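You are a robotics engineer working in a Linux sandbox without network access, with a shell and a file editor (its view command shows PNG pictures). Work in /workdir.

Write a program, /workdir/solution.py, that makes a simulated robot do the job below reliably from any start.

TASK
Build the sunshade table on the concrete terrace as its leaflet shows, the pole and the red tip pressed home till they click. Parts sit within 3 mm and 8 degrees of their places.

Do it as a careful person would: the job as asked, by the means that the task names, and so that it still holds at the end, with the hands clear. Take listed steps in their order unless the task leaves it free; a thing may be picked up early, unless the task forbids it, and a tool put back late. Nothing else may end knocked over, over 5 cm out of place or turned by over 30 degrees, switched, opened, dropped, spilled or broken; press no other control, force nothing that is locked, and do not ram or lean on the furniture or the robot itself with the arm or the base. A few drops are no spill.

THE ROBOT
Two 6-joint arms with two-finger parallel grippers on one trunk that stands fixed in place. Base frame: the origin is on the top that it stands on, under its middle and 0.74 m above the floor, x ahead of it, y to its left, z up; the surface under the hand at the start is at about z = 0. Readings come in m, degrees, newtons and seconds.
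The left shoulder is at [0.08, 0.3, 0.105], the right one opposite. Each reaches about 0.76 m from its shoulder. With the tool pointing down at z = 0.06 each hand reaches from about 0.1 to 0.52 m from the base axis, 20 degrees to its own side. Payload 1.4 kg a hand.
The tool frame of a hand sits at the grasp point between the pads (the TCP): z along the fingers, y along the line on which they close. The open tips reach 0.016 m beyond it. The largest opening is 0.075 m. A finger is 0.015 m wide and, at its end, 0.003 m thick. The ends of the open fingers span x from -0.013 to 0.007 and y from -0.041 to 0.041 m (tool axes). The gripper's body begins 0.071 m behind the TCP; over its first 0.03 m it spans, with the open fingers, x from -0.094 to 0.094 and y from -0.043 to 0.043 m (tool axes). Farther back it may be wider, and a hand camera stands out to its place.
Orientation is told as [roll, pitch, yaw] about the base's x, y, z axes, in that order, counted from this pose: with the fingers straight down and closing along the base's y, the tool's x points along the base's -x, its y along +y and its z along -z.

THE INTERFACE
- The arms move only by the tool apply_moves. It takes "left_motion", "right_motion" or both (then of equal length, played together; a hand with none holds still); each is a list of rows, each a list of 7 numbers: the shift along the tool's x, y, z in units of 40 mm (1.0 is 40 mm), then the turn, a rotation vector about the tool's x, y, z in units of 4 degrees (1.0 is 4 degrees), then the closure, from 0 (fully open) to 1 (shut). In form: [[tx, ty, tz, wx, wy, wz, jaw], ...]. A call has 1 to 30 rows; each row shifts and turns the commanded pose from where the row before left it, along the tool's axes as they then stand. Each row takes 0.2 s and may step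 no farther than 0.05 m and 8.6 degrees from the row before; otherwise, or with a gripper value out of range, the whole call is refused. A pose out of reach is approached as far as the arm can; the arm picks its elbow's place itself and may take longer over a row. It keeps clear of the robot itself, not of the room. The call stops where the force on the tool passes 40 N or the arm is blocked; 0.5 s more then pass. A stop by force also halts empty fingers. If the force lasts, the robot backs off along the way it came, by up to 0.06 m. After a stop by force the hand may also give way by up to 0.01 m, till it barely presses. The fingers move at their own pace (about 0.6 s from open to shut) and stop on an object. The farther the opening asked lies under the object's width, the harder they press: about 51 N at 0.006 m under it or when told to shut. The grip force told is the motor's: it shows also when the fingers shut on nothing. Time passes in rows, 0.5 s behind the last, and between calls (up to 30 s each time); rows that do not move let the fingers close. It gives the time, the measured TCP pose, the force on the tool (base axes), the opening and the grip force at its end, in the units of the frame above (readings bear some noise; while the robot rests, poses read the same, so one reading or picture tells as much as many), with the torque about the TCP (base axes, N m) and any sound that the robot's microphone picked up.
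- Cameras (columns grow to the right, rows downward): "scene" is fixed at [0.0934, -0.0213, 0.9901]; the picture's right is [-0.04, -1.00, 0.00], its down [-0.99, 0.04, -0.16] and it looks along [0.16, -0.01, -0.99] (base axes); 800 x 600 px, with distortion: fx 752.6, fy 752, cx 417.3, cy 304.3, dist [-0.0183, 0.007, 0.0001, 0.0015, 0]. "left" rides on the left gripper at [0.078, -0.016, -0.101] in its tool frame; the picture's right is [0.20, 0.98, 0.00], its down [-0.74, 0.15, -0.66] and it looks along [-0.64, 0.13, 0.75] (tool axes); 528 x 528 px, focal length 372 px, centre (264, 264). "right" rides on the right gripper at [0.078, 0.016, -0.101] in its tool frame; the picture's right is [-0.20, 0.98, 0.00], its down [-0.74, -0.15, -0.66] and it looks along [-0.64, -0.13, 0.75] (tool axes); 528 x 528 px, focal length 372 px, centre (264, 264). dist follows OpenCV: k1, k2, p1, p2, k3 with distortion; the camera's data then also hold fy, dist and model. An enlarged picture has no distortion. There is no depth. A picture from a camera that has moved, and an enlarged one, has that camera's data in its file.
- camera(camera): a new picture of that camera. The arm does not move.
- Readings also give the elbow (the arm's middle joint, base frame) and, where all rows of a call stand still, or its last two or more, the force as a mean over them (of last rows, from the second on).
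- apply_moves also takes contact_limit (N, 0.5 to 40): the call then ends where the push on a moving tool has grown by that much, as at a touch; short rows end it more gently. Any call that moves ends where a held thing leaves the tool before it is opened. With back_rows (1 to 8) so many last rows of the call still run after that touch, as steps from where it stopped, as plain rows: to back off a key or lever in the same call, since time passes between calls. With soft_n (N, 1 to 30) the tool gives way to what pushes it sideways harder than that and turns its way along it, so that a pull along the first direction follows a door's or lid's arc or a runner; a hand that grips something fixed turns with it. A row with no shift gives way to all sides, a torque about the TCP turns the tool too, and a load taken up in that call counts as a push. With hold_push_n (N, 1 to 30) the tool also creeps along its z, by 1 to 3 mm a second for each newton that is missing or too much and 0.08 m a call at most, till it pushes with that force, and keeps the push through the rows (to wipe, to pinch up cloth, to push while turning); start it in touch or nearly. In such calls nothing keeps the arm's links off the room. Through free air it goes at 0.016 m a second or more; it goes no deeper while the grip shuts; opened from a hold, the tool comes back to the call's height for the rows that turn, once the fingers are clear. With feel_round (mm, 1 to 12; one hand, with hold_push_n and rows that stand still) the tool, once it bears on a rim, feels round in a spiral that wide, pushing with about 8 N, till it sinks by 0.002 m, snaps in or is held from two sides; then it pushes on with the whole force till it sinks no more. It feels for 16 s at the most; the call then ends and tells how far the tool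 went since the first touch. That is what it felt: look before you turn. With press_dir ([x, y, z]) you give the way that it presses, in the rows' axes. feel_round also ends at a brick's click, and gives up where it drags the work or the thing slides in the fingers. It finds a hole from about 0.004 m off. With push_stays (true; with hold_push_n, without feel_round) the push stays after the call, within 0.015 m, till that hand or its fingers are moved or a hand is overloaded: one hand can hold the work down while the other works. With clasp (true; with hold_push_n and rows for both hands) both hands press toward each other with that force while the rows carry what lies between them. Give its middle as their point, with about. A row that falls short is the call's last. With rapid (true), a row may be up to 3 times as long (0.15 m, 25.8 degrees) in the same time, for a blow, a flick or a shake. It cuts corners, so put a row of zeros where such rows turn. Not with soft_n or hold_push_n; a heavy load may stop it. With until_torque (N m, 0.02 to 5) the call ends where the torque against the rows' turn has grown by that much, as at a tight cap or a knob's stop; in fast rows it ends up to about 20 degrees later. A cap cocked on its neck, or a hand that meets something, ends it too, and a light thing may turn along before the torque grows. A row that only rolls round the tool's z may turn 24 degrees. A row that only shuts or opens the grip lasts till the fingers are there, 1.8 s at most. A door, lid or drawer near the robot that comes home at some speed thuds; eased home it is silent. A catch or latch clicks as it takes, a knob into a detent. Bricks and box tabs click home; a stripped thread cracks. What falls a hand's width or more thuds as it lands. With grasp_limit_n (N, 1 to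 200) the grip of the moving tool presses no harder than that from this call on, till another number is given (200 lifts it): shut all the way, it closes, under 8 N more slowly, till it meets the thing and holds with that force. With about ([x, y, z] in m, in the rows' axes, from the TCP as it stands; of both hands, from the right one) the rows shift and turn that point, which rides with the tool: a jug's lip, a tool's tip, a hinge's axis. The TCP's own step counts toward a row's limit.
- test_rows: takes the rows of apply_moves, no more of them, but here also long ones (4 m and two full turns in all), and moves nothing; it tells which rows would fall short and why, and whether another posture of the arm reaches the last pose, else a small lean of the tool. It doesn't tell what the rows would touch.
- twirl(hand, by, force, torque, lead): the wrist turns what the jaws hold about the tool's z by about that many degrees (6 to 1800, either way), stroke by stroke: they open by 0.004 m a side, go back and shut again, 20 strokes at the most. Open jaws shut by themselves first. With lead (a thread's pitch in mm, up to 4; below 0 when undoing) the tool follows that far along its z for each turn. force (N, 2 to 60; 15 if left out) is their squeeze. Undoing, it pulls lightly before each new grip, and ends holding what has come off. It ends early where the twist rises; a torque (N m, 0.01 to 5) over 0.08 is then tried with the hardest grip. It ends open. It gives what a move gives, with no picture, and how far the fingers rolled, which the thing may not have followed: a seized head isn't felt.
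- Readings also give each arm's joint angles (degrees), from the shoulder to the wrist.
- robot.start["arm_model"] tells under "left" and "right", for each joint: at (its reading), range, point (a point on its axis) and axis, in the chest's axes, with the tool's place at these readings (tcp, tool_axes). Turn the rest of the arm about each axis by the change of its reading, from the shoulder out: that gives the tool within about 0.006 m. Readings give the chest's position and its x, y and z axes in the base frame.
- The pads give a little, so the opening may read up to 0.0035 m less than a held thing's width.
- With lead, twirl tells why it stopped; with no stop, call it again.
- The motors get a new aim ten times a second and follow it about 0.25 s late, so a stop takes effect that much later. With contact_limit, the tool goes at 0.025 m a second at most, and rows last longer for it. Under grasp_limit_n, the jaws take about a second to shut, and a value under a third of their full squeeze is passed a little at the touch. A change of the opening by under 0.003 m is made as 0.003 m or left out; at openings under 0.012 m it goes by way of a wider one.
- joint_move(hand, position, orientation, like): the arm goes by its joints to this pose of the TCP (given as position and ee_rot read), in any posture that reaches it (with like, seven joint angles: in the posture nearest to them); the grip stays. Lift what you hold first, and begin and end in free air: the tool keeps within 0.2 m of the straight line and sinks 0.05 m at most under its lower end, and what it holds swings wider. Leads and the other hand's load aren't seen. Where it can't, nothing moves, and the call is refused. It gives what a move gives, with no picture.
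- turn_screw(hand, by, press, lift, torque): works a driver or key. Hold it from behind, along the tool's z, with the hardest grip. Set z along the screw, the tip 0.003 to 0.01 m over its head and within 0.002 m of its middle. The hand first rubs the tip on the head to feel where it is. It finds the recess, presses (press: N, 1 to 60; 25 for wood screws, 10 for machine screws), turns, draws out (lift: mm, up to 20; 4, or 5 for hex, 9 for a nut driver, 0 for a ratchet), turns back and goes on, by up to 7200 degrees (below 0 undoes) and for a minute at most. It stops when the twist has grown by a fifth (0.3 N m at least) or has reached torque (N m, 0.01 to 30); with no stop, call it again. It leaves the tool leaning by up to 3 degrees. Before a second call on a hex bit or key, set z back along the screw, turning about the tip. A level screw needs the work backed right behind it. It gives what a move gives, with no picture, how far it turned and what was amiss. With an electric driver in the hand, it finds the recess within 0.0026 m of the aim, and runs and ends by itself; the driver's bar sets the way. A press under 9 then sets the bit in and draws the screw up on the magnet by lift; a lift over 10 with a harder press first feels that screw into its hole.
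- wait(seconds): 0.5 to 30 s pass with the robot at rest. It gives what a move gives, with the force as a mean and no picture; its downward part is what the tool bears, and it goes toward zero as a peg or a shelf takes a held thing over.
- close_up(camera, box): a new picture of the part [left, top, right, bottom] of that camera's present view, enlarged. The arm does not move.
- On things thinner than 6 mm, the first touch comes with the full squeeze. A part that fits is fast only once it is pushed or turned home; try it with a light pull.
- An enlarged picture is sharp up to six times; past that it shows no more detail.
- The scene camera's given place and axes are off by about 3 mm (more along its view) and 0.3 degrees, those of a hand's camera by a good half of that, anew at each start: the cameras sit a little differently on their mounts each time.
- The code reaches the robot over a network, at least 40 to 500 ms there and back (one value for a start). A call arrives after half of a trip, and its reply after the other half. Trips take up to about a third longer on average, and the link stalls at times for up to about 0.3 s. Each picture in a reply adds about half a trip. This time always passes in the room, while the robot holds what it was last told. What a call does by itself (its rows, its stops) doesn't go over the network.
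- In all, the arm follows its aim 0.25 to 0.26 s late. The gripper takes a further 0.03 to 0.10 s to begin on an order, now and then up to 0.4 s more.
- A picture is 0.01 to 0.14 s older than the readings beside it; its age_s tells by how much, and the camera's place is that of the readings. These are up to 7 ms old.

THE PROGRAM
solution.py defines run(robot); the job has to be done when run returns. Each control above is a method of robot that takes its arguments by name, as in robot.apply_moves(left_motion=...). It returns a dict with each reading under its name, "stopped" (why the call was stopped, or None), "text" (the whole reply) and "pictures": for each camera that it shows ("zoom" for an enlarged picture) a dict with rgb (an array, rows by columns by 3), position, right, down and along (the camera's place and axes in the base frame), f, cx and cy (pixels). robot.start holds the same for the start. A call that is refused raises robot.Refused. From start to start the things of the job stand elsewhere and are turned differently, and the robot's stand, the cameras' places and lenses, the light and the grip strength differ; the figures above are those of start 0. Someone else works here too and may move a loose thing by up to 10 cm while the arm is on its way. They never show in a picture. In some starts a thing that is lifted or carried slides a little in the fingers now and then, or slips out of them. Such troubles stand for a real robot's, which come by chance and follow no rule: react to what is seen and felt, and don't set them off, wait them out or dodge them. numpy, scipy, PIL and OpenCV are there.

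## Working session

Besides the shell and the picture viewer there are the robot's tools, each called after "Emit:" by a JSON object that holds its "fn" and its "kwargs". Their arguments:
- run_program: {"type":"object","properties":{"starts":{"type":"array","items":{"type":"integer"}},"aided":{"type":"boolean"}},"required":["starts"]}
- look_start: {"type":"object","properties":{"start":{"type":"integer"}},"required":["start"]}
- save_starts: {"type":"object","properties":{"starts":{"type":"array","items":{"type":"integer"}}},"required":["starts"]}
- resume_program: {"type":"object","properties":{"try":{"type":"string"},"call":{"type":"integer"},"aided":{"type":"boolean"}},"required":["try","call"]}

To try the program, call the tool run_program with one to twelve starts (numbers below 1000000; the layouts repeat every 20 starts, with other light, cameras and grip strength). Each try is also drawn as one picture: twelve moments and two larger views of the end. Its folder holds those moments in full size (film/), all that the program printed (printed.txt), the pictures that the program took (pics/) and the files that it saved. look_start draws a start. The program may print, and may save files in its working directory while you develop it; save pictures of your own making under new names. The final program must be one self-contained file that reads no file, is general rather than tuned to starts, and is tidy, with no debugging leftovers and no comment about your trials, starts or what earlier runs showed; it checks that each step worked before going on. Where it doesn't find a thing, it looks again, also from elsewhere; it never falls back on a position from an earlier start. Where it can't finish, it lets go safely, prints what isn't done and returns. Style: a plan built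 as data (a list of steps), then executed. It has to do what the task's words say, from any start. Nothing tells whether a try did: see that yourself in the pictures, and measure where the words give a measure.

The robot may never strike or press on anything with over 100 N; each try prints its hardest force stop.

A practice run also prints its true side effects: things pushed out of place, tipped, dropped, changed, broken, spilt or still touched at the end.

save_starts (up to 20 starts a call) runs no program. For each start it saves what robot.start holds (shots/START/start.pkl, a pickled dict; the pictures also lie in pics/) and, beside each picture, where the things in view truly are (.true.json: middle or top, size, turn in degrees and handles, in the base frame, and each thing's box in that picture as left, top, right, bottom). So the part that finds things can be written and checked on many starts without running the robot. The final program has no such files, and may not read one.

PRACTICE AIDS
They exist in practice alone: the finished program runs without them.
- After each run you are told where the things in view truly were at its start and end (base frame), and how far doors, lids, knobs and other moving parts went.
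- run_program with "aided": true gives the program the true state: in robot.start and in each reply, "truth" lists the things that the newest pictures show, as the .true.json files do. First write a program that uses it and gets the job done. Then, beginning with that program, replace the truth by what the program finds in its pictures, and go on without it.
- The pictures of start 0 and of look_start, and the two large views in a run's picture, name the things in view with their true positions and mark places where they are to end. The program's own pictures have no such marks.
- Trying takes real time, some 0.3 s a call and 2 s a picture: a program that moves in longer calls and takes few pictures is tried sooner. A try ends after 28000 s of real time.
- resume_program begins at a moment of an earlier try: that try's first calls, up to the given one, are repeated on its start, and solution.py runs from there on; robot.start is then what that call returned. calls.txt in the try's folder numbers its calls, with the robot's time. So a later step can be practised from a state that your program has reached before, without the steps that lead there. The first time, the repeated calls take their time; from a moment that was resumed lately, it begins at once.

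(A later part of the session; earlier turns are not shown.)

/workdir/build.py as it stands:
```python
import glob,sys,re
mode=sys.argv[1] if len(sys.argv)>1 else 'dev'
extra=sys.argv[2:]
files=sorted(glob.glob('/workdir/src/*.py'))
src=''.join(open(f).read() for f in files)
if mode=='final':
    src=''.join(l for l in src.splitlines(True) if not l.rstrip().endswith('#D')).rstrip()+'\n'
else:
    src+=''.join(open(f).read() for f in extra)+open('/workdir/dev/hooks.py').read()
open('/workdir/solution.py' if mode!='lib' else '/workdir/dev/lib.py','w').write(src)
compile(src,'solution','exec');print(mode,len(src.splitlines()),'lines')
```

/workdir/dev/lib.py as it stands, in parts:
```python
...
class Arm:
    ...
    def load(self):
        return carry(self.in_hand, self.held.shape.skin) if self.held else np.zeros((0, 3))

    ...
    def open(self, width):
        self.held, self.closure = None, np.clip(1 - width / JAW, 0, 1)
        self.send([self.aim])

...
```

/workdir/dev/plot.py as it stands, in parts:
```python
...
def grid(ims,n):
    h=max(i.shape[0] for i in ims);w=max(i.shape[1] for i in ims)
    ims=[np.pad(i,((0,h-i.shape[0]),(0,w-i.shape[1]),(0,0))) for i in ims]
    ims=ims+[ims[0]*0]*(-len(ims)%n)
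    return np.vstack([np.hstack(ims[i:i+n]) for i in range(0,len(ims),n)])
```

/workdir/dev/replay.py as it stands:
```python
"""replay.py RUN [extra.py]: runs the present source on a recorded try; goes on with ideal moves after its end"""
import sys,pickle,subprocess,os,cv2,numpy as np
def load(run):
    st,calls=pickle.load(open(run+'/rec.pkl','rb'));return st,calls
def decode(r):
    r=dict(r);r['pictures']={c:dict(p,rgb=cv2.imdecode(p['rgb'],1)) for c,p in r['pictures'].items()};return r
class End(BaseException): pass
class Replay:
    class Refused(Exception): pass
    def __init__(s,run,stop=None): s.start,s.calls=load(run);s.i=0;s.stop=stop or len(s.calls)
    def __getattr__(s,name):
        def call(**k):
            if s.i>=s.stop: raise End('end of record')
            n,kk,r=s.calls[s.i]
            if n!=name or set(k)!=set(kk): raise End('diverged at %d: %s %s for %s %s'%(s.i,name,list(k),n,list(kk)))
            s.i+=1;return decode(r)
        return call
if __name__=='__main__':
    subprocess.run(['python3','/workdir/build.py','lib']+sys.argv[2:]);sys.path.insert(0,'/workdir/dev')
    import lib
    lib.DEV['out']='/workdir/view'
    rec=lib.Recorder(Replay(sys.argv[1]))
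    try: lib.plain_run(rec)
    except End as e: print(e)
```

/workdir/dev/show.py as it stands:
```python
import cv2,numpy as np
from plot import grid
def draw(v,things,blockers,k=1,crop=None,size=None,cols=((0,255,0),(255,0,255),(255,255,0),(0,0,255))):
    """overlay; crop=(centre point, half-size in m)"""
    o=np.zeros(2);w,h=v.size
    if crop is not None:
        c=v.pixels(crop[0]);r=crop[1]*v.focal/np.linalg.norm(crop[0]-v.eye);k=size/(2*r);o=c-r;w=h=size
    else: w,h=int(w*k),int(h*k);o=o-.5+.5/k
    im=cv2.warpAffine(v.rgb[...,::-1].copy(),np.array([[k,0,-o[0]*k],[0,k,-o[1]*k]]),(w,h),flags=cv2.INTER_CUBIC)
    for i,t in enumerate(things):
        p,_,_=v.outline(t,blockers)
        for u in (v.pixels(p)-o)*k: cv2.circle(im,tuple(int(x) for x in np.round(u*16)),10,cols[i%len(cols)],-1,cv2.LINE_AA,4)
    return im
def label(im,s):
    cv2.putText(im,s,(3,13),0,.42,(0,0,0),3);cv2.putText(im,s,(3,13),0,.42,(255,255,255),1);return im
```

Emit:
{"fn": "run_program", "kwargs": {"starts": [0,12], "aided": true}}

```text
start 0: the program ran to its end; ended at 301 s after 116 calls; force stops 0; side effects: none; picture: runs/014_start0/film.png
truly, at the start (base frame, m): toy stool middle [0.247, -0.026, 0.025], turned -84.0 degrees; toy stool middle [0.327, -0.31, 0.013], turned -153.0 degrees; short paper sleeve middle [0.241, 0.05, 0.021], turned 106.0 degrees; round table top middle [0.38, 0.17, 0.015], turned -90.0 degrees; long paper sleeve middle [0.256, 0.115, 0.031], turned 121.0 degrees; large canopy middle [0.38, -0.147, 0.027], turned -90.0 degrees; small canopy middle [0.241, -0.289, 0.018], turned 42.0 degrees; bamboo pole middle [0.385, 0.262, 0.084], turned 90.0 degrees; sunshade tip middle [0.241, 0.262, 0.013], turned 106.0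 degrees; tower staircase middle [0.275, -0.5, 0.035], turned -90.0 degrees; water chute middle [0.438, -0.567, 0.048], turned -90.0 degrees; wooden parts holder middle [0.41, -0.575, 0.044], turned -90.0 degrees; beaded lane line middle [0.375, -0.575, 0.023], turned -90.0 degrees; sunshade work board middle [0.34, 0.02, 0.012], turned -90.0 degrees; concrete terrace middle [0.33, 0.02, 0.015], turned -90.0 degrees; sunshade table leaflet middle [0.586, 0.017, 0.133], turned -92.0 degrees
truly, at the end (base frame, m): toy stool middle [0.247, -0.026, 0.025], turned -84.0 degrees; toy stool middle [0.327, -0.31, 0.013], turned -153.0 degrees; short paper sleeve middle [0.241, 0.05, 0.021], turned 106.0 degrees; round table top middle [0.38, 0.17, 0.015], turned -90.0 degrees; long paper sleeve middle [0.256, 0.115, 0.031], turned 121.0 degrees; large canopy middle [0.38, -0.147, 0.027], turned -90.0 degrees; small canopy middle [0.241, -0.289, 0.018], turned 42.0 degrees; bamboo pole middle [0.385, 0.262, 0.084], turned 90.0 degrees; sunshade tip middle [0.241, 0.262, 0.013], turned 106.0 degrees; tower staircase middle [0.275, -0.5, 0.035], turned -90.0 degrees; slide tower middle [0.275, -0.58, 0.041], turned -90.0 degrees; beaded lane line middle [0.375, -0.575, 0.023], turned -90.0 degrees; striped lifebuoy middle [0.225, -0.645, 0.007], turned -90.0 degrees; wooden parts holder middle [0.41, -0.575, 0.044], turned -90.0 degrees; water chute middle [0.438, -0.567, 0.048], turned -90.0 degrees; concrete terrace middle [0.33, 0.02, 0.015], turned -90.0 degrees
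[8 10s] cal left [-45.7   9.8  64.8  92.4   0.9  -8.8] edges 0.84 490 pred [11.1 -4.7  5.6] [-0.5 -2.5  2. ]
[10 11s] cal left [-10.2 -40.1 128.6  53.7  35.5 -80.1] edges 0.83 485 pred [ 0.1  0.1 -1.4] [0.3 0.9 0.2]
[13 12s] cal left [-95.1 -50.  128.6  67.4 -45.4  42.8] edges 0.75 487 pred [ 0.4  1.1 -1.2] [ 0.3  0.  -0.2]
[15 13s] cal left [-51.3 -29.3 107.1  68.1  -5.1 102.5] edges 0.82 487 pred [ 2.8 -1.9  1.4] [-0.3 -0.2 -0.1]
[18 13s] cal left [-69.4 -44.7 115.   67.6 -20.8 -58.7] edges 0.74 490 pred [0.6 1.6 1.5] [ 0.  -0.1  0.4]
[20 14s] cal left [-29.9 -15.1 114.   45.8  22.9  10.6] edges 0.81 490 pred [-0.2 -0.7  0.2] [-0.1 -0.  -0.1]
[22 15s] cal left [ -44.7   -4.2   77.3   85.7   -0.1 -108.2] edges 0.84 490 pred [-0.2 -0.5 -0.3] [-0. -0. -0.]
[24 16s] cal left [  8.5 -22.1 102.5  92.8  44.8  17.3] edges 0.75 490 pred [-1.8  0.7 -0.2] [ 0.1  0.3 -0.1]
[27 17s] cal left [-63.6  28.6  60.8  94.2 -15.5  92. ] edges 0.90 453 pred [-1.6  1.7  0.6] [ 0.3 -0.3 -0.2]
[27 17s] errors [ 6.1  1.5 -2. ] [ 0.2 -0.4  0.3  0.1  0.1  0.3  1.7  2.1  2. ] [0.5 1.1 2.6] [ 0.2 -0.1 -0.1] -0.12160015276786124 [1. 1. 1.]
[31 18s] cal right [57.7 -7.2 88.5 73.5  7.7 -6. ] edges 0.89 488 pred [  7.9 -31.2  -9.1] [-4.5  1.7  1.2]
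[33 19s] cal right [ 17.4  18.   78.1  82.3 -37.6  55.6] edges 0.93 469 pred [-0.3  5.7  1.2] [-0.4  1.4  0.4]
[36 19s] cal right [  30.7  -27.1  103.1   75.2  -16.2 -107.1] edges 0.86 490 pred [ 3.6 -3.  -2.3] [-0.5 -0.4  0.2]
[39 20s] cal right [ 33.6 -34.3 130.4  39.7 -14.9  60.5] edges 0.87 479 pred [-2.6  0.3 -1.6] [-0.6  0.1 -0.2]
[41 21s] cal right [ 58.2   8.6  86.5  71.7  24.7 106.7] edges 0.96 454 pred [ 1.7 -0.4  0.2] [ 0.3  0.  -0.3]
[44 21s] cal right [  42.7   25.1   59.7   93.5  -15.7 -101.4] edges 0.93 464 pred [ 0.9 -0.4 -0.4] [ 0.3  0.  -0.1]
[46 22s] cal right [ 17.6  17.3  78.7  82.  -43.9 -37. ] edges 0.91 490 pred [ 0.5 -0.9 -0.4] [ 0.   0.1 -0.2]
[48 23s] cal right [ 54.7 -24.7 123.7  41.6   5.9 -56.7] edges 0.91 490 pred [0.4 2.2 0.8] [ 0.  -0.2  0.2]
[50 24s] cal right [52.4 31.9 48.6 93.9 11.8 32.1] edges 0.95 490 pred [ 1.3 -1.2  0.5] [ 0.1 -0.  -0.2]
[50 24s] errors [-24.1  -4.2  -3.9] [-0.9 -0.8 -0.7 -0.1  0.5 -0.  -5.5 -1.6  1.3] [-2.2 -0.3  5.3] [0.1 0.  0.1] 0.01566905595632549 [0.9 0.9 0.8]

start 12: the program ran to its end; ended at 161 s after 52 calls; force stops 0; side effects: none; picture: runs/014_start12/film.png
truly, at the start (base frame, m): toy stool middle [0.287, -0.267, 0.025], turned -113.0 degrees; toy stool middle [0.23, 0.061, 0.025], turned 121.0 degrees; short paper sleeve middle [0.421, 0.24, 0.007], turned 179.0 degrees; round table top middle [0.38, 0.07, 0.015], turned -90.0 degrees; long paper sleeve middle [0.335, 0.215, 0.031], turned -47.0 degrees; large canopy middle [0.417, -0.287, 0.027], turned 171.0 degrees; small canopy middle [0.286, -0.375, 0.02], turned -23.0 degrees; bamboo pole middle [0.385, 0.162, 0.084], turned 90.0 degrees; sunshade tip middle [0.25, 0.141, 0.013], turned 146.0 degrees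; concrete terrace middle [0.33, -0.08, 0.015], turned -90.0 degrees; sunshade work board middle [0.34, -0.08, 0.012], turned -90.0 degrees; sunshade table leaflet middle [0.606, -0.062, 0.133], turned -91.0 degrees; tower staircase middle [0.275, -0.6, 0.035], turned -90.0 degrees; water chute middle [0.438, -0.667, 0.048], turned -90.0 degrees; wooden parts holder middle [0.41, -0.675, 0.044], turned -90.0 degrees; beaded lane line middle [0.375, -0.675, 0.023], turned -90.0 degrees
truly, at the end (base frame, m): toy stool middle [0.287, -0.267, 0.025], turned -113.0 degrees; toy stool middle [0.23, 0.061, 0.025], turned 121.0 degrees; short paper sleeve middle [0.421, 0.24, 0.007], turned 179.0 degrees; round table top middle [0.38, 0.07, 0.015], turned -90.0 degrees; long paper sleeve middle [0.335, 0.215, 0.031], turned -47.0 degrees; large canopy middle [0.417, -0.287, 0.027], turned 171.0 degrees; small canopy middle [0.286, -0.375, 0.02], turned -23.0 degrees; bamboo pole middle [0.385, 0.162, 0.084], turned 90.0 degrees; sunshade tip middle [0.25, 0.141, 0.013], turned 146.0 degrees; concrete terrace middle [0.33, -0.08, 0.015], turned -90.0 degrees; sunshade work board middle [0.34, -0.08, 0.012], turned -90.0 degrees
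^^^
  File "solution.py", line 984, in run
    b=Bench(robot); b.prepare()
                    ~~~~~~~~~^^
  File "solution.py", line 978, in prepare
    self.calibrate(arm)
    ~~~~~~~~~~~~~~^^^^^
  File "solution.py", line 935, in calibrate
    self.room.travel(arm, tried[-1], margin)
    ~~~~~~~~~~~~~~~~^^^^^^^^^^^^^^^^^^^^^^^^
  File "solution.py", line 830, in travel
    arm.follow(self.route(arm, goal, margin))
    ~~~~~~~~~~^^^^^^^^^^^^^^^^^^^^^^^^^^^^^^^
  File "solution.py", line 724, in follow
    self.send(np.r_[tools[np.searchsorted(effort, marks)], tools[-1:]])
    ~~~~~~~~~^^^^^^^^^^^^^^^^^^^^^^^^^^^^^^^^^^^^^^^^^^^^^^^^^^^^^^^^^^
  File "solution.py", line 677, in send
    self.reply = self.robot.apply_moves(**{self.hand + '_motion': rows}, **options)
                 ~~~~~~~~~~~~~~~~~~~~~~^^^^^^^^^^^^^^^^^^^^^^^^^^^^^^^^^^^^^^^^^^^^
  File "solution.py", line 1029, in call
    r = getattr(s.robot, name)(**k)
           ~~~~~~~~~~~~^^
Refused: row 1 steps farther than a row can; nothing moved
Traceback (most recent call last):
  File "solution.py", line 1038, in run
    try: plain_run(rec)
         ~~~~~~~~~^^^^^
  File "solution.py", line 984, in run
    b=Bench(robot); b.prepare()
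                    ~~~~~~~~~^^
  File "solution.py", line 978, in prepare
    self.calibrate(arm)
    ~~~~~~~~~~~~~~^^^^^
  File "solution.py", line 935, in calibrate
    self.room.travel(arm, tried[-1], margin)
    ~~~~~~~~~~~~~~~~^^^^^^^^^^^^^^^^^^^^^^^^
  File "solution.py", line 830, in travel
    arm.follow(self.route(arm, goal, margin))
    ~~~~~~~~~~^^^^^^^^^^^^^^^^^^^^^^^^^^^^^^^
  File "solution.py", line 724, in follow
    self.send(np.r_[tools[np.searchsorted(effort, marks)], tools[-1:]])
    ~~~~~~~~~^^^^^^^^^^^^^^^^^^^^^^^^^^^^^^^^^^^^^^^^^^^^^^^^^^^^^^^^^^
  File "solution.py", line 677, in send
    self.reply = self.robot.apply_moves(**{self.hand + '_motion': rows}, **options)
                 ~~~~~~~~~~~~~~~~~~~~~~^^^^^^^^^^^^^^^^^^^^^^^^^^^^^^^^^^^^^^^^^^^^
  File "solution.py", line 1029, in call
    r = getattr(s.robot, name)(**k)
Refused: row 1 steps farther than a row can; nothing moved
```

```bash
cd /workdir; python3 - <<'E'
import sys;sys.path.insert(0,'dev')
from replay import *
st,calls=load('runs/014_start12')
for n,k,r in calls[-2:]:
    print(n,{a:(len(b) if isinstance(b,list) else b) for a,b in k.items()});print(r['text'][:900])
E
grep cal runs/014_start12/printed.txt | tail -5
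cat > dev/t15.py <<'E'
import sys;sys.path.insert(0,'dev')
from lib import *
from show import *
shots,ter=pickle.load(open('runs/014_start0/shots.pkl','rb'))
print([s[0] for s in shots])
ims=[label(cv2.resize(s[2][1]['rgb'][::-1,::-1,::-1],(330,330),interpolation=cv2.INTER_AREA),s[0]) for s in shots]
cv2.imwrite('view/a.png',grid(ims,5))
E
python3 build.py lib dev/exp3.py; python3 dev/t15.py
```

```text
apply_moves {'right_motion': 19}
t: 159.3
left_position: [0.1984, 0.4145, 0.1966]
left_ee_rot: [-0.3, -30.2, 39.9]
left_wrist_force: [-0.2, -0.4, -0.5]
left_ft_torque: [0.03, -0.01, 0.0]
left_grip_width: 0.075
left_grasp_force: 0.1
left_joint angles: [-39.7, -35.2, 0.0, 114.2, 70.8, 89.8, 0.1]
left_elbow: [-0.0421, 0.215, 0.321]
right_position: [0.1415, -0.1575, 0.1553]
right_ee_rot: [41.3, -28.1, -35.5]
right_wrist_force: [1.7, -1.5, 0.8]
right_ft_torque: [-0.12, -0.03, 0.17]
right_grip_width: 0.075
right_grasp_force: 0.1
right_joint angles: [88.7, -56.6, 0.0, 136.7, 72.3, 131.6, 102.8]
right_elbow: [0.055, -0.4998, 0.2501]
right joints allow a turn about the tool's z of: [0.0, -100.0]
chest position: [-0.0, -0.0001, 0.105]
chest axes: [[1.0, 0.0, 0.0], [0.0, 1.0, 0.0], [0.0, 0.0, 1.0]]
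camera {'camera': 'right'}
taken
Traceback (most recent call last):
  File "solution.py", line 935, in calibrate
  File "solution.py", line 1029, in call
lib 1040 lines
['toy stool', 'toy stool', 'toy stool', 'toy stool', 'short paper sleeve', 'short paper sleeve', 'round table top', 'round table top', 'long paper sleeve', 'long paper sleeve', 'large canopy', 'large canopy', 'small canopy', 'small canopy', 'bamboo pole', 'bamboo pole', 'sunshade tip', 'sunshade tip', 'terrace', 'terrace']
```

View /workdir/view/a.png

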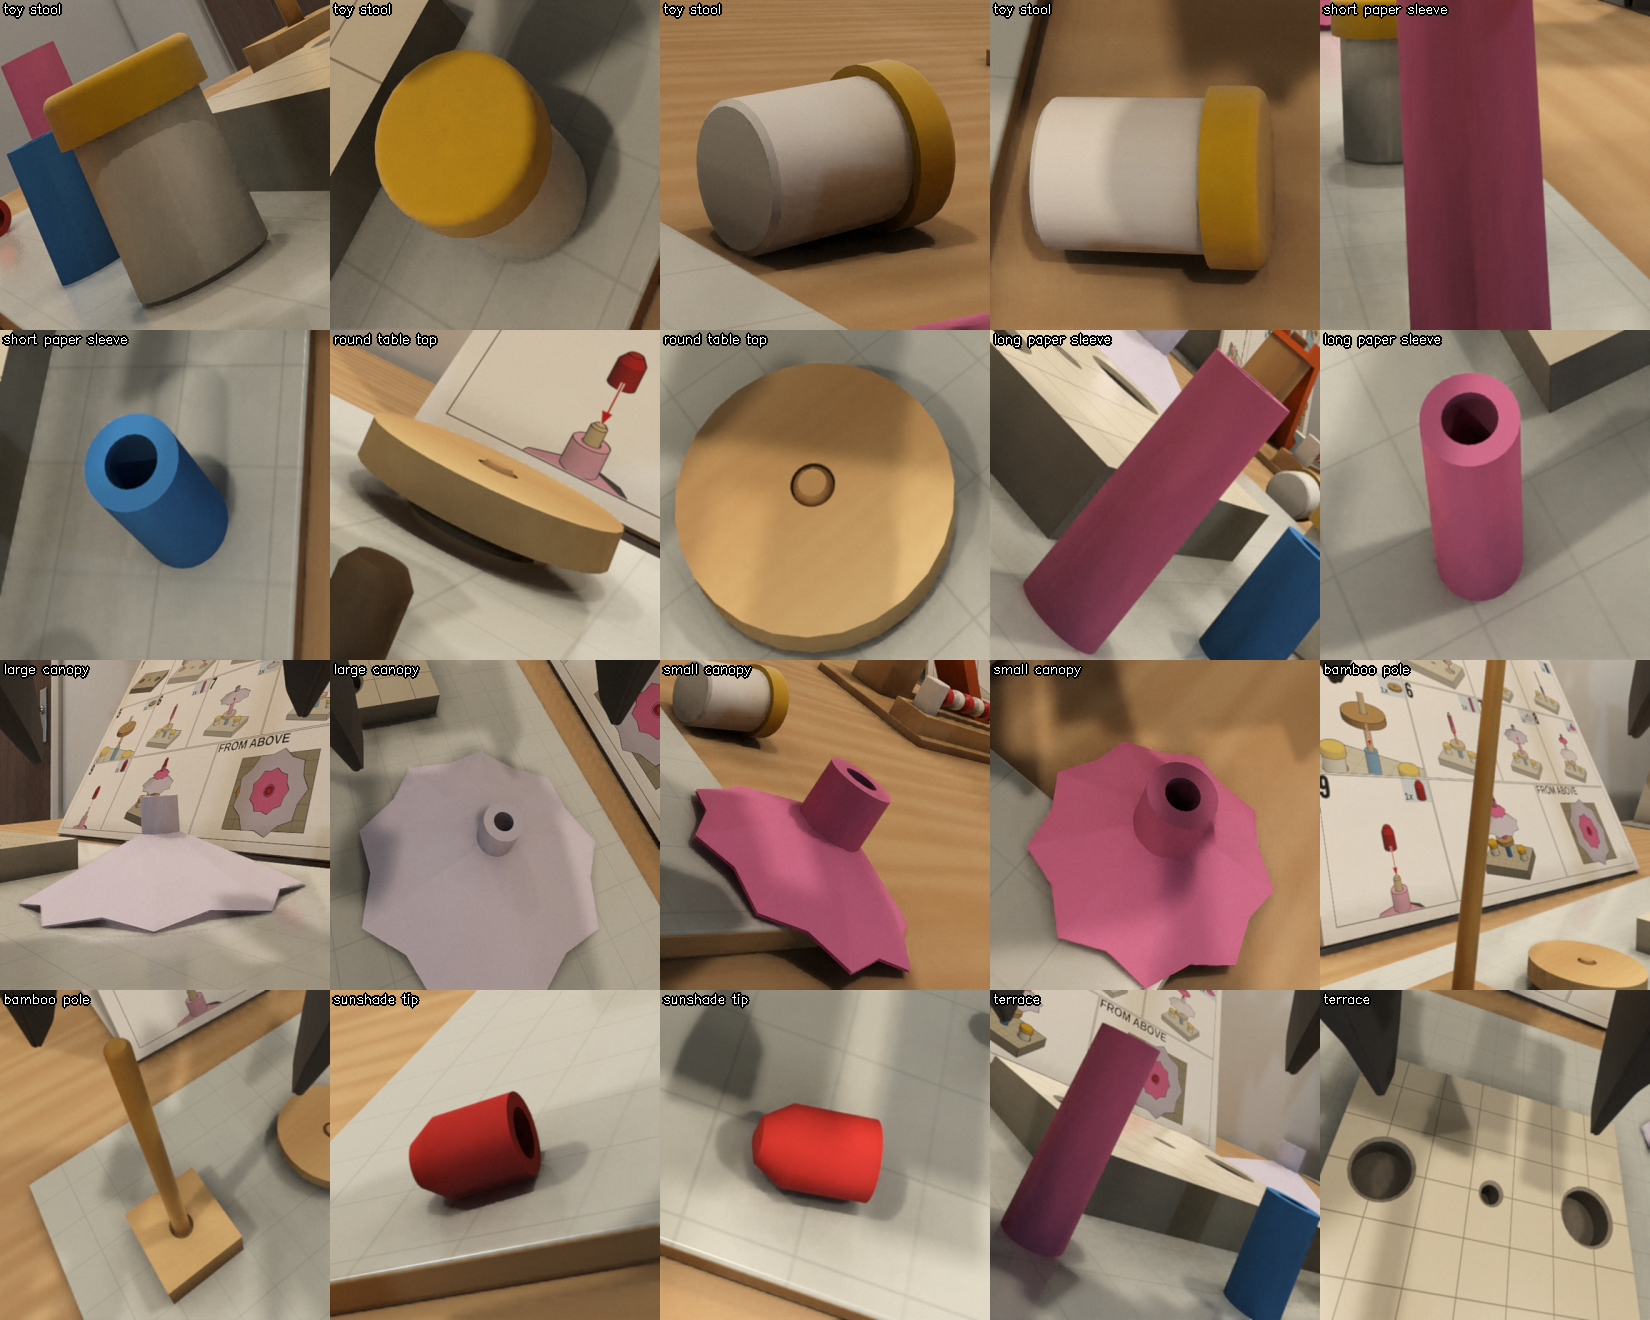

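```bash
cd /workdir && ls -la . src dev && wc -l src/*.py && cat build.py && cat src/00_head.py src/10_math.py src/20_shapes.py src/25_kit.py
```

```text
.:
total 92
drwxr-xr-x  9 agent agent  4096 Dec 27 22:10 .
drwxr-xr-x 22 root  root   4096 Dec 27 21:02 ..
-rw-r--r--  1 agent agent   537 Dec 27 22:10 build.py
drwxr-xr-x  2 agent agent  4096 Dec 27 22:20 dev
drwxr-xr-x  2 agent agent  4096 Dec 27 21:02 pics
drwxr-xr-x 18 agent agent  4096 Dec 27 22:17 runs
drwxr-xr-x 42 agent agent  4096 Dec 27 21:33 shots
-rw-r--r--  1 agent agent 51670 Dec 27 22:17 solution.py
drwxr-xr-x  2 agent agent  4096 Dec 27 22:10 src
drwxr-xr-x  3 agent agent  4096 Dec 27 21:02 start0
drwxr-xr-x  2 agent agent  4096 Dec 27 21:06 view

dev:
total 188
drwxr-xr-x 2 agent agent  4096 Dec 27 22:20 .
drwxr-xr-x 9 agent agent  4096 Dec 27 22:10 ..
-rw-r--r-- 1 agent agent   700 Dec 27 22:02 an2.py
-rw-r--r-- 1 agent agent   147 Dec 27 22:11 ed.py
-rw-r--r-- 1 agent agent  1397 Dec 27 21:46 exp1.py
-rw-r--r-- 1 agent agent  2082 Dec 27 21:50 exp2.py
-rw-r--r-- 1 agent agent  1436 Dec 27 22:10 exp3.py
-rw-r--r-- 1 agent agent  1383 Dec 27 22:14 exp4.py
-rw-r--r-- 1 agent agent  2061 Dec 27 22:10 hooks.py
-rw-r--r-- 1 agent agent  1881 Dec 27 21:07 kin.py
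-rw-r--r-- 1 agent agent 51670 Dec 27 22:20 lib.py
-rw-r--r-- 1 agent agent   890 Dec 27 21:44 plot.py
-rw-r--r-- 1 agent agent  1139 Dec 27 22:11 replay.py
-rw-r--r-- 1 agent agent 13082 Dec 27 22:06 scene.pkl
-rw-r--r-- 1 agent agent   850 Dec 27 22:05 show.py
-rw-r--r-- 1 agent agent   623 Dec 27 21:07 t1.py
-rw-r--r-- 1 agent agent  1256 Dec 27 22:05 t10.py
-rw-r--r-- 1 agent agent   739 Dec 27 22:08 t11.py
-rw-r--r-- 1 agent agent  1080 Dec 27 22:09 t12.py
-rw-r--r-- 1 agent agent   665 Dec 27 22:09 t12b.py
-rw-r--r-- 1 agent agent   359 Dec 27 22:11 t13.py
-rw-r--r-- 1 agent agent  1040 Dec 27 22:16 t14.py
-rw-r--r-- 1 agent agent   317 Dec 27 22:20 t15.py
-rw-r--r-- 1 agent agent  1152 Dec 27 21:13 t2.py
-rw-r--r-- 1 agent agent  1444 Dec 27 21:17 t3.py
-rw-r--r-- 1 agent agent  2535 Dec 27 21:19 t4.py
-rw-r--r-- 1 agent agent   623 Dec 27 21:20 t5.py
-rw-r--r-- 1 agent agent  1802 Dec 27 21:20 t6.py
-rw-r--r-- 1 agent agent   907 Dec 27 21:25 t7.py
-rw-r--r-- 1 agent agent  1515 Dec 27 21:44 t8.py
-rw-r--r-- 1 agent agent  5365 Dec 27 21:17 vis.py

src:
total 72
drwxr-xr-x 2 agent agent  4096 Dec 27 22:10 .
drwxr-xr-x 9 agent agent  4096 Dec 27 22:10 ..
-rw-r--r-- 1 agent agent   627 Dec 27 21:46 00_head.py
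-rw-r--r-- 1 agent agent  2338 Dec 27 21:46 10_math.py
-rw-r--r-- 1 agent agent  5912 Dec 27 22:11 20_shapes.py
-rw-r--r-- 1 agent agent  2788 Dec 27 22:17 25_kit.py
-rw-r--r-- 1 agent agent 10834 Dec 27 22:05 30_vision.py
-rw-r--r-- 1 agent agent  3327 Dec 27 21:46 40_chain.py
-rw-r--r-- 1 agent agent  9427 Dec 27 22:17 42_arm.py
-rw-r--r-- 1 agent agent  5400 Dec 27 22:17 50_room.py
-rw-r--r-- 1 agent agent  7520 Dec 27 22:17 60_setup.py
   22 src/00_head.py
   87 src/10_math.py
  135 src/20_shapes.py
   57 src/25_kit.py
  195 src/30_vision.py
   64 src/40_chain.py
  184 src/42_arm.py
  106 src/50_room.py
  132 src/60_setup.py
  982 total
import glob,sys,re
mode=sys.argv[1] if len(sys.argv)>1 else 'dev'
extra=sys.argv[2:]
files=sorted(glob.glob('/workdir/src/*.py'))
src=''.join(open(f).read() for f in files)
if mode=='final':
    src=''.join(l for l in src.splitlines(True) if not l.rstrip().endswith('#D')).rstrip()+'\n'
else:
    src+=''.join(open(f).read() for f in extra)+open('/workdir/dev/hooks.py').read()
open('/workdir/solution.py' if mode!='lib' else '/workdir/dev/lib.py','w').write(src)
compile(src,'solution','exec');print(mode,len(src.splitlines()),'lines')
"""Builds the toy sunshade table on its terrace, step by step as the leaflet shows.

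Everything is measured in pictures: the scene camera finds the things, the hand cameras
calibrate the arms on the terrace and line each part up with its seat.  Lengths are in
metres and angles in radians unless a name says otherwise.
"""
from collections import namedtuple

import cv2
import numpy as np
from scipy.optimize import least_squares
from scipy.spatial.transform import Rotation

MM = 1e-3
DEG = np.pi / 180
HANDS = ('left', 'right')
EX, EY, EZ = np.eye(3)


class Trouble(Exception):
    """An attempt at a step did not work."""


# ---------------------------------------------------------------- poses

def norm(v):
    return np.linalg.norm(v, axis=-1)


def unit(v):
    return v / (norm(v)[..., None] + 1e-12)


def turn(vector):
    return Rotation.from_rotvec(vector).as_matrix()


def turn_of(matrix):
    return Rotation.from_matrix(matrix).as_rotvec()


def about(axis, angle):
    """Rotations about the x (0), y (1) or z (2) axis."""
    i, j = (axis + 1) % 3, (axis + 2) % 3
    out = np.zeros(np.shape(angle) + (3, 3))
    out[..., axis, axis] = 1
    out[..., i, i] = out[..., j, j] = np.cos(angle)
    out[..., j, i] = np.sin(angle)
    out[..., i, j] = -np.sin(angle)
    return out


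def pose(rotation=np.eye(3), place=(0, 0, 0)):
    shape = np.broadcast_shapes(np.shape(rotation)[:-2], np.shape(place)[:-1])
    out = np.zeros(shape + (4, 4))
    out[..., :3, :3], out[..., :3, 3], out[..., 3, 3] = rotation, place, 1
    return out


def shift(x=0.0, y=0.0, z=0.0):
    return pose(place=np.stack(np.broadcast_arrays(x, y, z), -1))


def spin(angle):
    return pose(about(2, angle))


def twist(x):
    return pose(turn(x[..., 3:]), x[..., :3])


def inverse(frame):
    back = np.swapaxes(frame[..., :3, :3], -1, -2)
    return pose(back, -(back @ frame[..., :3, 3:])[..., 0])


def carry(frame, points):
    """Points (n, 3) given in a frame, or in each of many frames, in the parent's axes."""
    return points @ np.swapaxes(frame[..., :3, :3], -1, -2) + frame[..., None, :3, 3]


def aligning(a, b):
    """The smallest rotation that takes direction a to direction b."""
    axis = np.cross(a, b)
    return turn(unit(axis) * np.arctan2(norm(axis), np.dot(a, b)))


def heading(v):
    return np.arctan2(v[..., 1], v[..., 0])


def wrap(angle, period=2 * np.pi):
    return (angle + period / 2) % period - period / 2


def combine(*values):
    """All combinations of the given values, as one flat array for each."""
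    return [a.ravel() for a in np.meshgrid(*values, indexing='ij')]


def tool_reading(reply, hand):
    tilt = Rotation.from_euler('xyz', reply[hand + '_ee_rot'], degrees=True).as_matrix()
    return pose(tilt @ about(1, np.pi), reply[hand + '_position'])


def camera_reading(picture):
    axes = np.column_stack([picture[k] for k in ('right', 'down', 'along')])
    return pose(turn(turn_of(axes)), picture['position'])


# ---------------------------------------------------------------- shapes
# An edge is a row: point, direction, and 1 for a thin dark line or 0 for a step in colour.

def segment(a, b, spacing, thin=0):
    a, b = np.asarray(a, float), np.asarray(b, float)
    n = max(2, int(norm(b - a) / spacing))
    along = (np.arange(n)[:, None] + 0.5) / n
    return np.c_[a + along * (b - a), np.tile(unit(b - a), (n, 1)), np.full(n, thin)]


def loop(corners, spacing, thin=0):
    return np.vstack([segment(a, b, spacing, thin) for a, b in zip(corners, np.roll(corners, -1, 0))])


def circle(radius, z, y=0.0, spacing=2.5 * MM):
    n = int(np.clip(2 * np.pi * radius / spacing, 8, 48))
    c, s = np.cos(np.arange(n) * 2 * np.pi / n), np.sin(np.arange(n) * 2 * np.pi / n)
    return np.c_[radius * c, y + radius * s, np.full(n, z), -s, c, np.zeros((n, 2))]


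class Box:
    """A block between two corners (mm); its upper rim and any marks show as edges."""

    colours = ()

    def __init__(self, low, high, spacing=4, marks=()):
        self.low, self.high = np.array(low) * MM, np.array(high) * MM
        (x0, y0, _), (x1, y1, z) = self.low, self.high
        rim = loop([(x0, y0, z), (x1, y0, z), (x1, y1, z), (x0, y1, z)], spacing * MM)
        self.fixed_edges = np.vstack([rim, *marks])

    def distance(self, points):
        out = np.maximum(self.low - points, points - self.high)
        return norm(np.maximum(out, 0)) + np.minimum(out.max(-1), 0)

    def inside(self, points, depth):
        return np.maximum(self.low - points, points - self.high).max(-1) < -depth

    def edges(self, eye):
        return self.fixed_edges


class Lathe:
    """A round thing on its z axis; profile and rings are (radius, height) in mm, from its foot up.

    colours are (name, from, to) bands of height.  With star, the lowest rim is that polygon.
    """

    def __init__(self, profile, rings=(), colours=(), star=None):
        self.profile = np.array(profile) * MM
        self.radius, self.height = self.profile.max(0)
        self.low = np.array([-self.radius, -self.radius, 0])
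        self.high = np.array([self.radius, self.radius, self.height])
        self.border = np.vstack([(0, 0), self.profile, (0, self.height)])
        self.sides = list(zip(self.profile[:-1], self.profile[1:]))
        rims = [circle(*ring) for ring in np.array([*profile, *rings]) * MM]
        if star is not None:
            rims[0] = loop(np.array(star) * MM, 3 * MM)
            self.sides = self.sides[1:]
        self.fixed_edges = np.vstack(rims)
        spacing = max(3 * MM, self.radius / 6)
        nodes = np.vstack([segment((*a, 0), (*b, 0), spacing)[:, :2]
                           for a, b in zip(self.border[:-1], self.border[1:])])
        self.skin = np.vstack([circle(r, z, spacing=spacing)[:, :3] for r, z in nodes])
        self.colours = [(name, self.skin[(self.skin[:, 2] >= a * MM) & (self.skin[:, 2] <= b * MM)])
                        for name, a, b in colours]

    def width(self, z):
        return 2 * np.interp(z, self.profile[:, 1], self.profile[:, 0], left=-1, right=-1)

    def distance(self, points):
        r, z = np.hypot(points[..., 0], points[..., 1]), points[..., 2]
        nearest = np.inf
        for (r0, z0), (dr, dz) in zip(self.border, np.diff(self.border, axis=0)):
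            t = np.clip(((r - r0) * dr + (z - z0) * dz) / (dr * dr + dz * dz), 0, 1)
            nearest = np.minimum(nearest, np.hypot(r - r0 - t * dr, z - z0 - t * dz))
        return np.where(2 * r < self.width(z), -nearest, nearest)

    def inside(self, points, depth):
        return self.distance(points) < -depth

    def edges(self, eye):
        out = [self.fixed_edges]
        for (r0, z0), (r1, z1) in self.sides:
            if z1 - z0 < 2 * MM:
                continue
            ratio = (r0 + (r1 - r0) * (eye[2] - z0) / (z1 - z0)) / (norm(eye[:2]) + 1e-9)
            for sign in (-1, 1) if abs(ratio) < 1 else ():
                way = about(2, heading(eye) + sign * np.arccos(ratio))[:, 0]
                out.append(segment(r0 * way + z0 * EZ, r1 * way + z1 * EZ, 2 * MM))
        return np.vstack(out)


class Thing:
    """A shape at a pose in the base frame."""

    def __init__(self, name, shape, frame=None):
        self.name, self.shape, self.pose = name, shape, frame

    @property
    def middle(self):
        return carry(self.pose, (self.shape.low + self.shape.high)[None] / 2)[0]

    def gap(self, centres, radii, limit=60 * MM):
        """The least clearance, up to a limit, of each set of balls from this thing."""
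        local = carry(inverse(self.pose), centres)
        gaps = np.maximum(self.shape.low - local, local - self.shape.high).max(-1) - radii
        near = gaps < limit
        gaps[near] = self.shape.distance(local[near]) - np.broadcast_to(radii, near.shape)[near]
        return np.minimum(gaps.min(-1), limit)

    def hides(self, eye, points):
        local = carry(inverse(self.pose), np.vstack([eye, points]))
        rays = local[1:] - local[0] + 1e-12
        ends = (np.array([self.shape.low, self.shape.high])[:, None] - local[0]) / rays
        first, last = np.maximum(ends.min(0).max(1), 0), np.minimum(ends.max(0).min(1), 1)
        hit = first < last
        along = first[hit, None] + (last - first)[hit, None] * np.linspace(0.02, 0.98, 20)
        hit[hit] = self.shape.inside(local[0] + along[..., None] * rays[hit, None], 0.15 * MM).any(1)
        return hit


class Balls:
    """Balls (rows of centre and radius) that stand for an arm."""

    def __init__(self, balls):
        self.centres, self.radii = balls[:, :3], balls[:, 3]

    def hides(self, eye, points):
        to, rays = self.centres - eye, points - eye
        along = np.clip(rays @ to.T / (rays ** 2).sum(1)[:, None], 0, 1)
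        miss = norm(along[..., None] * rays[:, None] - to)
        return (miss < self.radii)[:, norm(to) > self.radii + 8 * MM].any(1)


# ---------------------------------------------------------------- the kit
# The terrace and what stands about it are given in the frame of the site: on the table
# under the terrace's middle, x toward the leaflet, y along the work board.

COLOURS = {  # hue and its spread in degrees, least and most saturation
    "yellow": (45, 9, 0.62, 2), "white": (0, 400, -1, 0.25), "wood": (35, 12, 0.35, 0.75),
    "blue": (205, 25, 0.35, 2), "pink": (338, 16, 0.28, 0.8), "lavender": (300, 70, 0.03, 0.25), "red": (2, 12, 0.6, 2)}
DECK = 24 * MM
WELL = 48 * MM
POINTS = 9


def terrace_marks():
    lines = [segment((x, -67 * MM, DECK), (x, 67 * MM, DECK), 4 * MM, 1) for x in np.arange(-40, 41, 20) * MM]
    lines += [segment((-52 * MM, y, DECK), (52 * MM, y, DECK), 4 * MM, 1) for y in np.arange(-50, 51, 20) * MM]
    lines, rims = np.vstack(lines), []
    for y, radius in (-WELL, 13.7 * MM), (0, 5.8 * MM), (WELL, 13.7 * MM):
        lines = lines[np.hypot(lines[:, 0], lines[:, 1] - y) > radius + 3 * MM]
        rims.append(circle(radius, DECK, y))
    return rims + [lines]


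def canopy(radius, notch, shoulder, height, colour):
    angles = np.arange(2 * POINTS) * np.pi / POINTS
    radii = np.tile([radius, notch], POINTS)
    star = np.c_[radii * np.cos(angles), radii * np.sin(angles), 0 * angles]
    return Lathe([(radius, 0), (8, shoulder), (8, height)], [(4.4, height)], [(colour, 1, height)], star)


TERRACE = Box((-55, -70, 6), (55, 70, 24), marks=terrace_marks())
BOARD = Box((-110, -300, 0), (130, 300, 6), 10)
STAND = Box((35, 222, 6), (75, 262, 24))
PEG = Lathe([(3.5, 0), (3.5, 10)])
PEGS = (-50, 135, 6), (-50, 205, 6), (50, 150, 6)
POLE_HOME = shift(55 * MM, 242 * MM, 10 * MM)
TOP_HOME = shift(50 * MM, 150 * MM, 11 * MM)
BOARD_COLOUR = np.array([186, 186, 172])
TABLE = Box((-2000, -2000, -50), (2000, 2000, 0), 1000)
WALL = Box((370, -2000, 0), (500, 2000, 2000), 1000)
POOLSIDE = Box((-90, -800, 0), (200, -480, 95), 1000)
LEAFLET = Box((0, -210, -3), (305, 210, 0), 8)
LEAFLET_ROOM = Box((-5, -220, -15), (312, 220, 4), 1000)
LEAFLET_SLOPE = 60 * DEG
CLUTTER = Box((140, -500, 0), (700, 500, 60), 1000)
FOOT_PLATE = Box((-45, -125, 0), (45, 125, 22), 1000)
BOOM = Box((-300, -55, 0), (55, 55, 1000), 1000)

STOOL = Lathe([(12, 0), (12, 27.9), (14, 28), (14, 37)], colours=[('white', 0, 27), ('yellow', 28.5, 38)])
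POLE = Lathe([(4, 0), (4, 145), (3, 147)], colours=[('wood', 0, 148)])
SHORT_SLEEVE = Lathe([(8, 0), (8, 30)], [(4.4, 30)], [('blue', 0, 31)])
LONG_SLEEVE = Lathe([(8, 0), (8, 50)], [(4.4, 50)], [('pink', 0, 51)])
TABLE_TOP = Lathe([(28, 0), (28, 8)], [(4.4, 8)], [('wood', 0, 9)])
LARGE_CANOPY = canopy(64, 58, 30, 42, 'lavender')
SMALL_CANOPY = canopy(34, 31, 16, 28, 'pink')
TIP = Lathe([(7, 0), (7, 14), (3.5, 21)], colours=[('red', 0, 22)])
```

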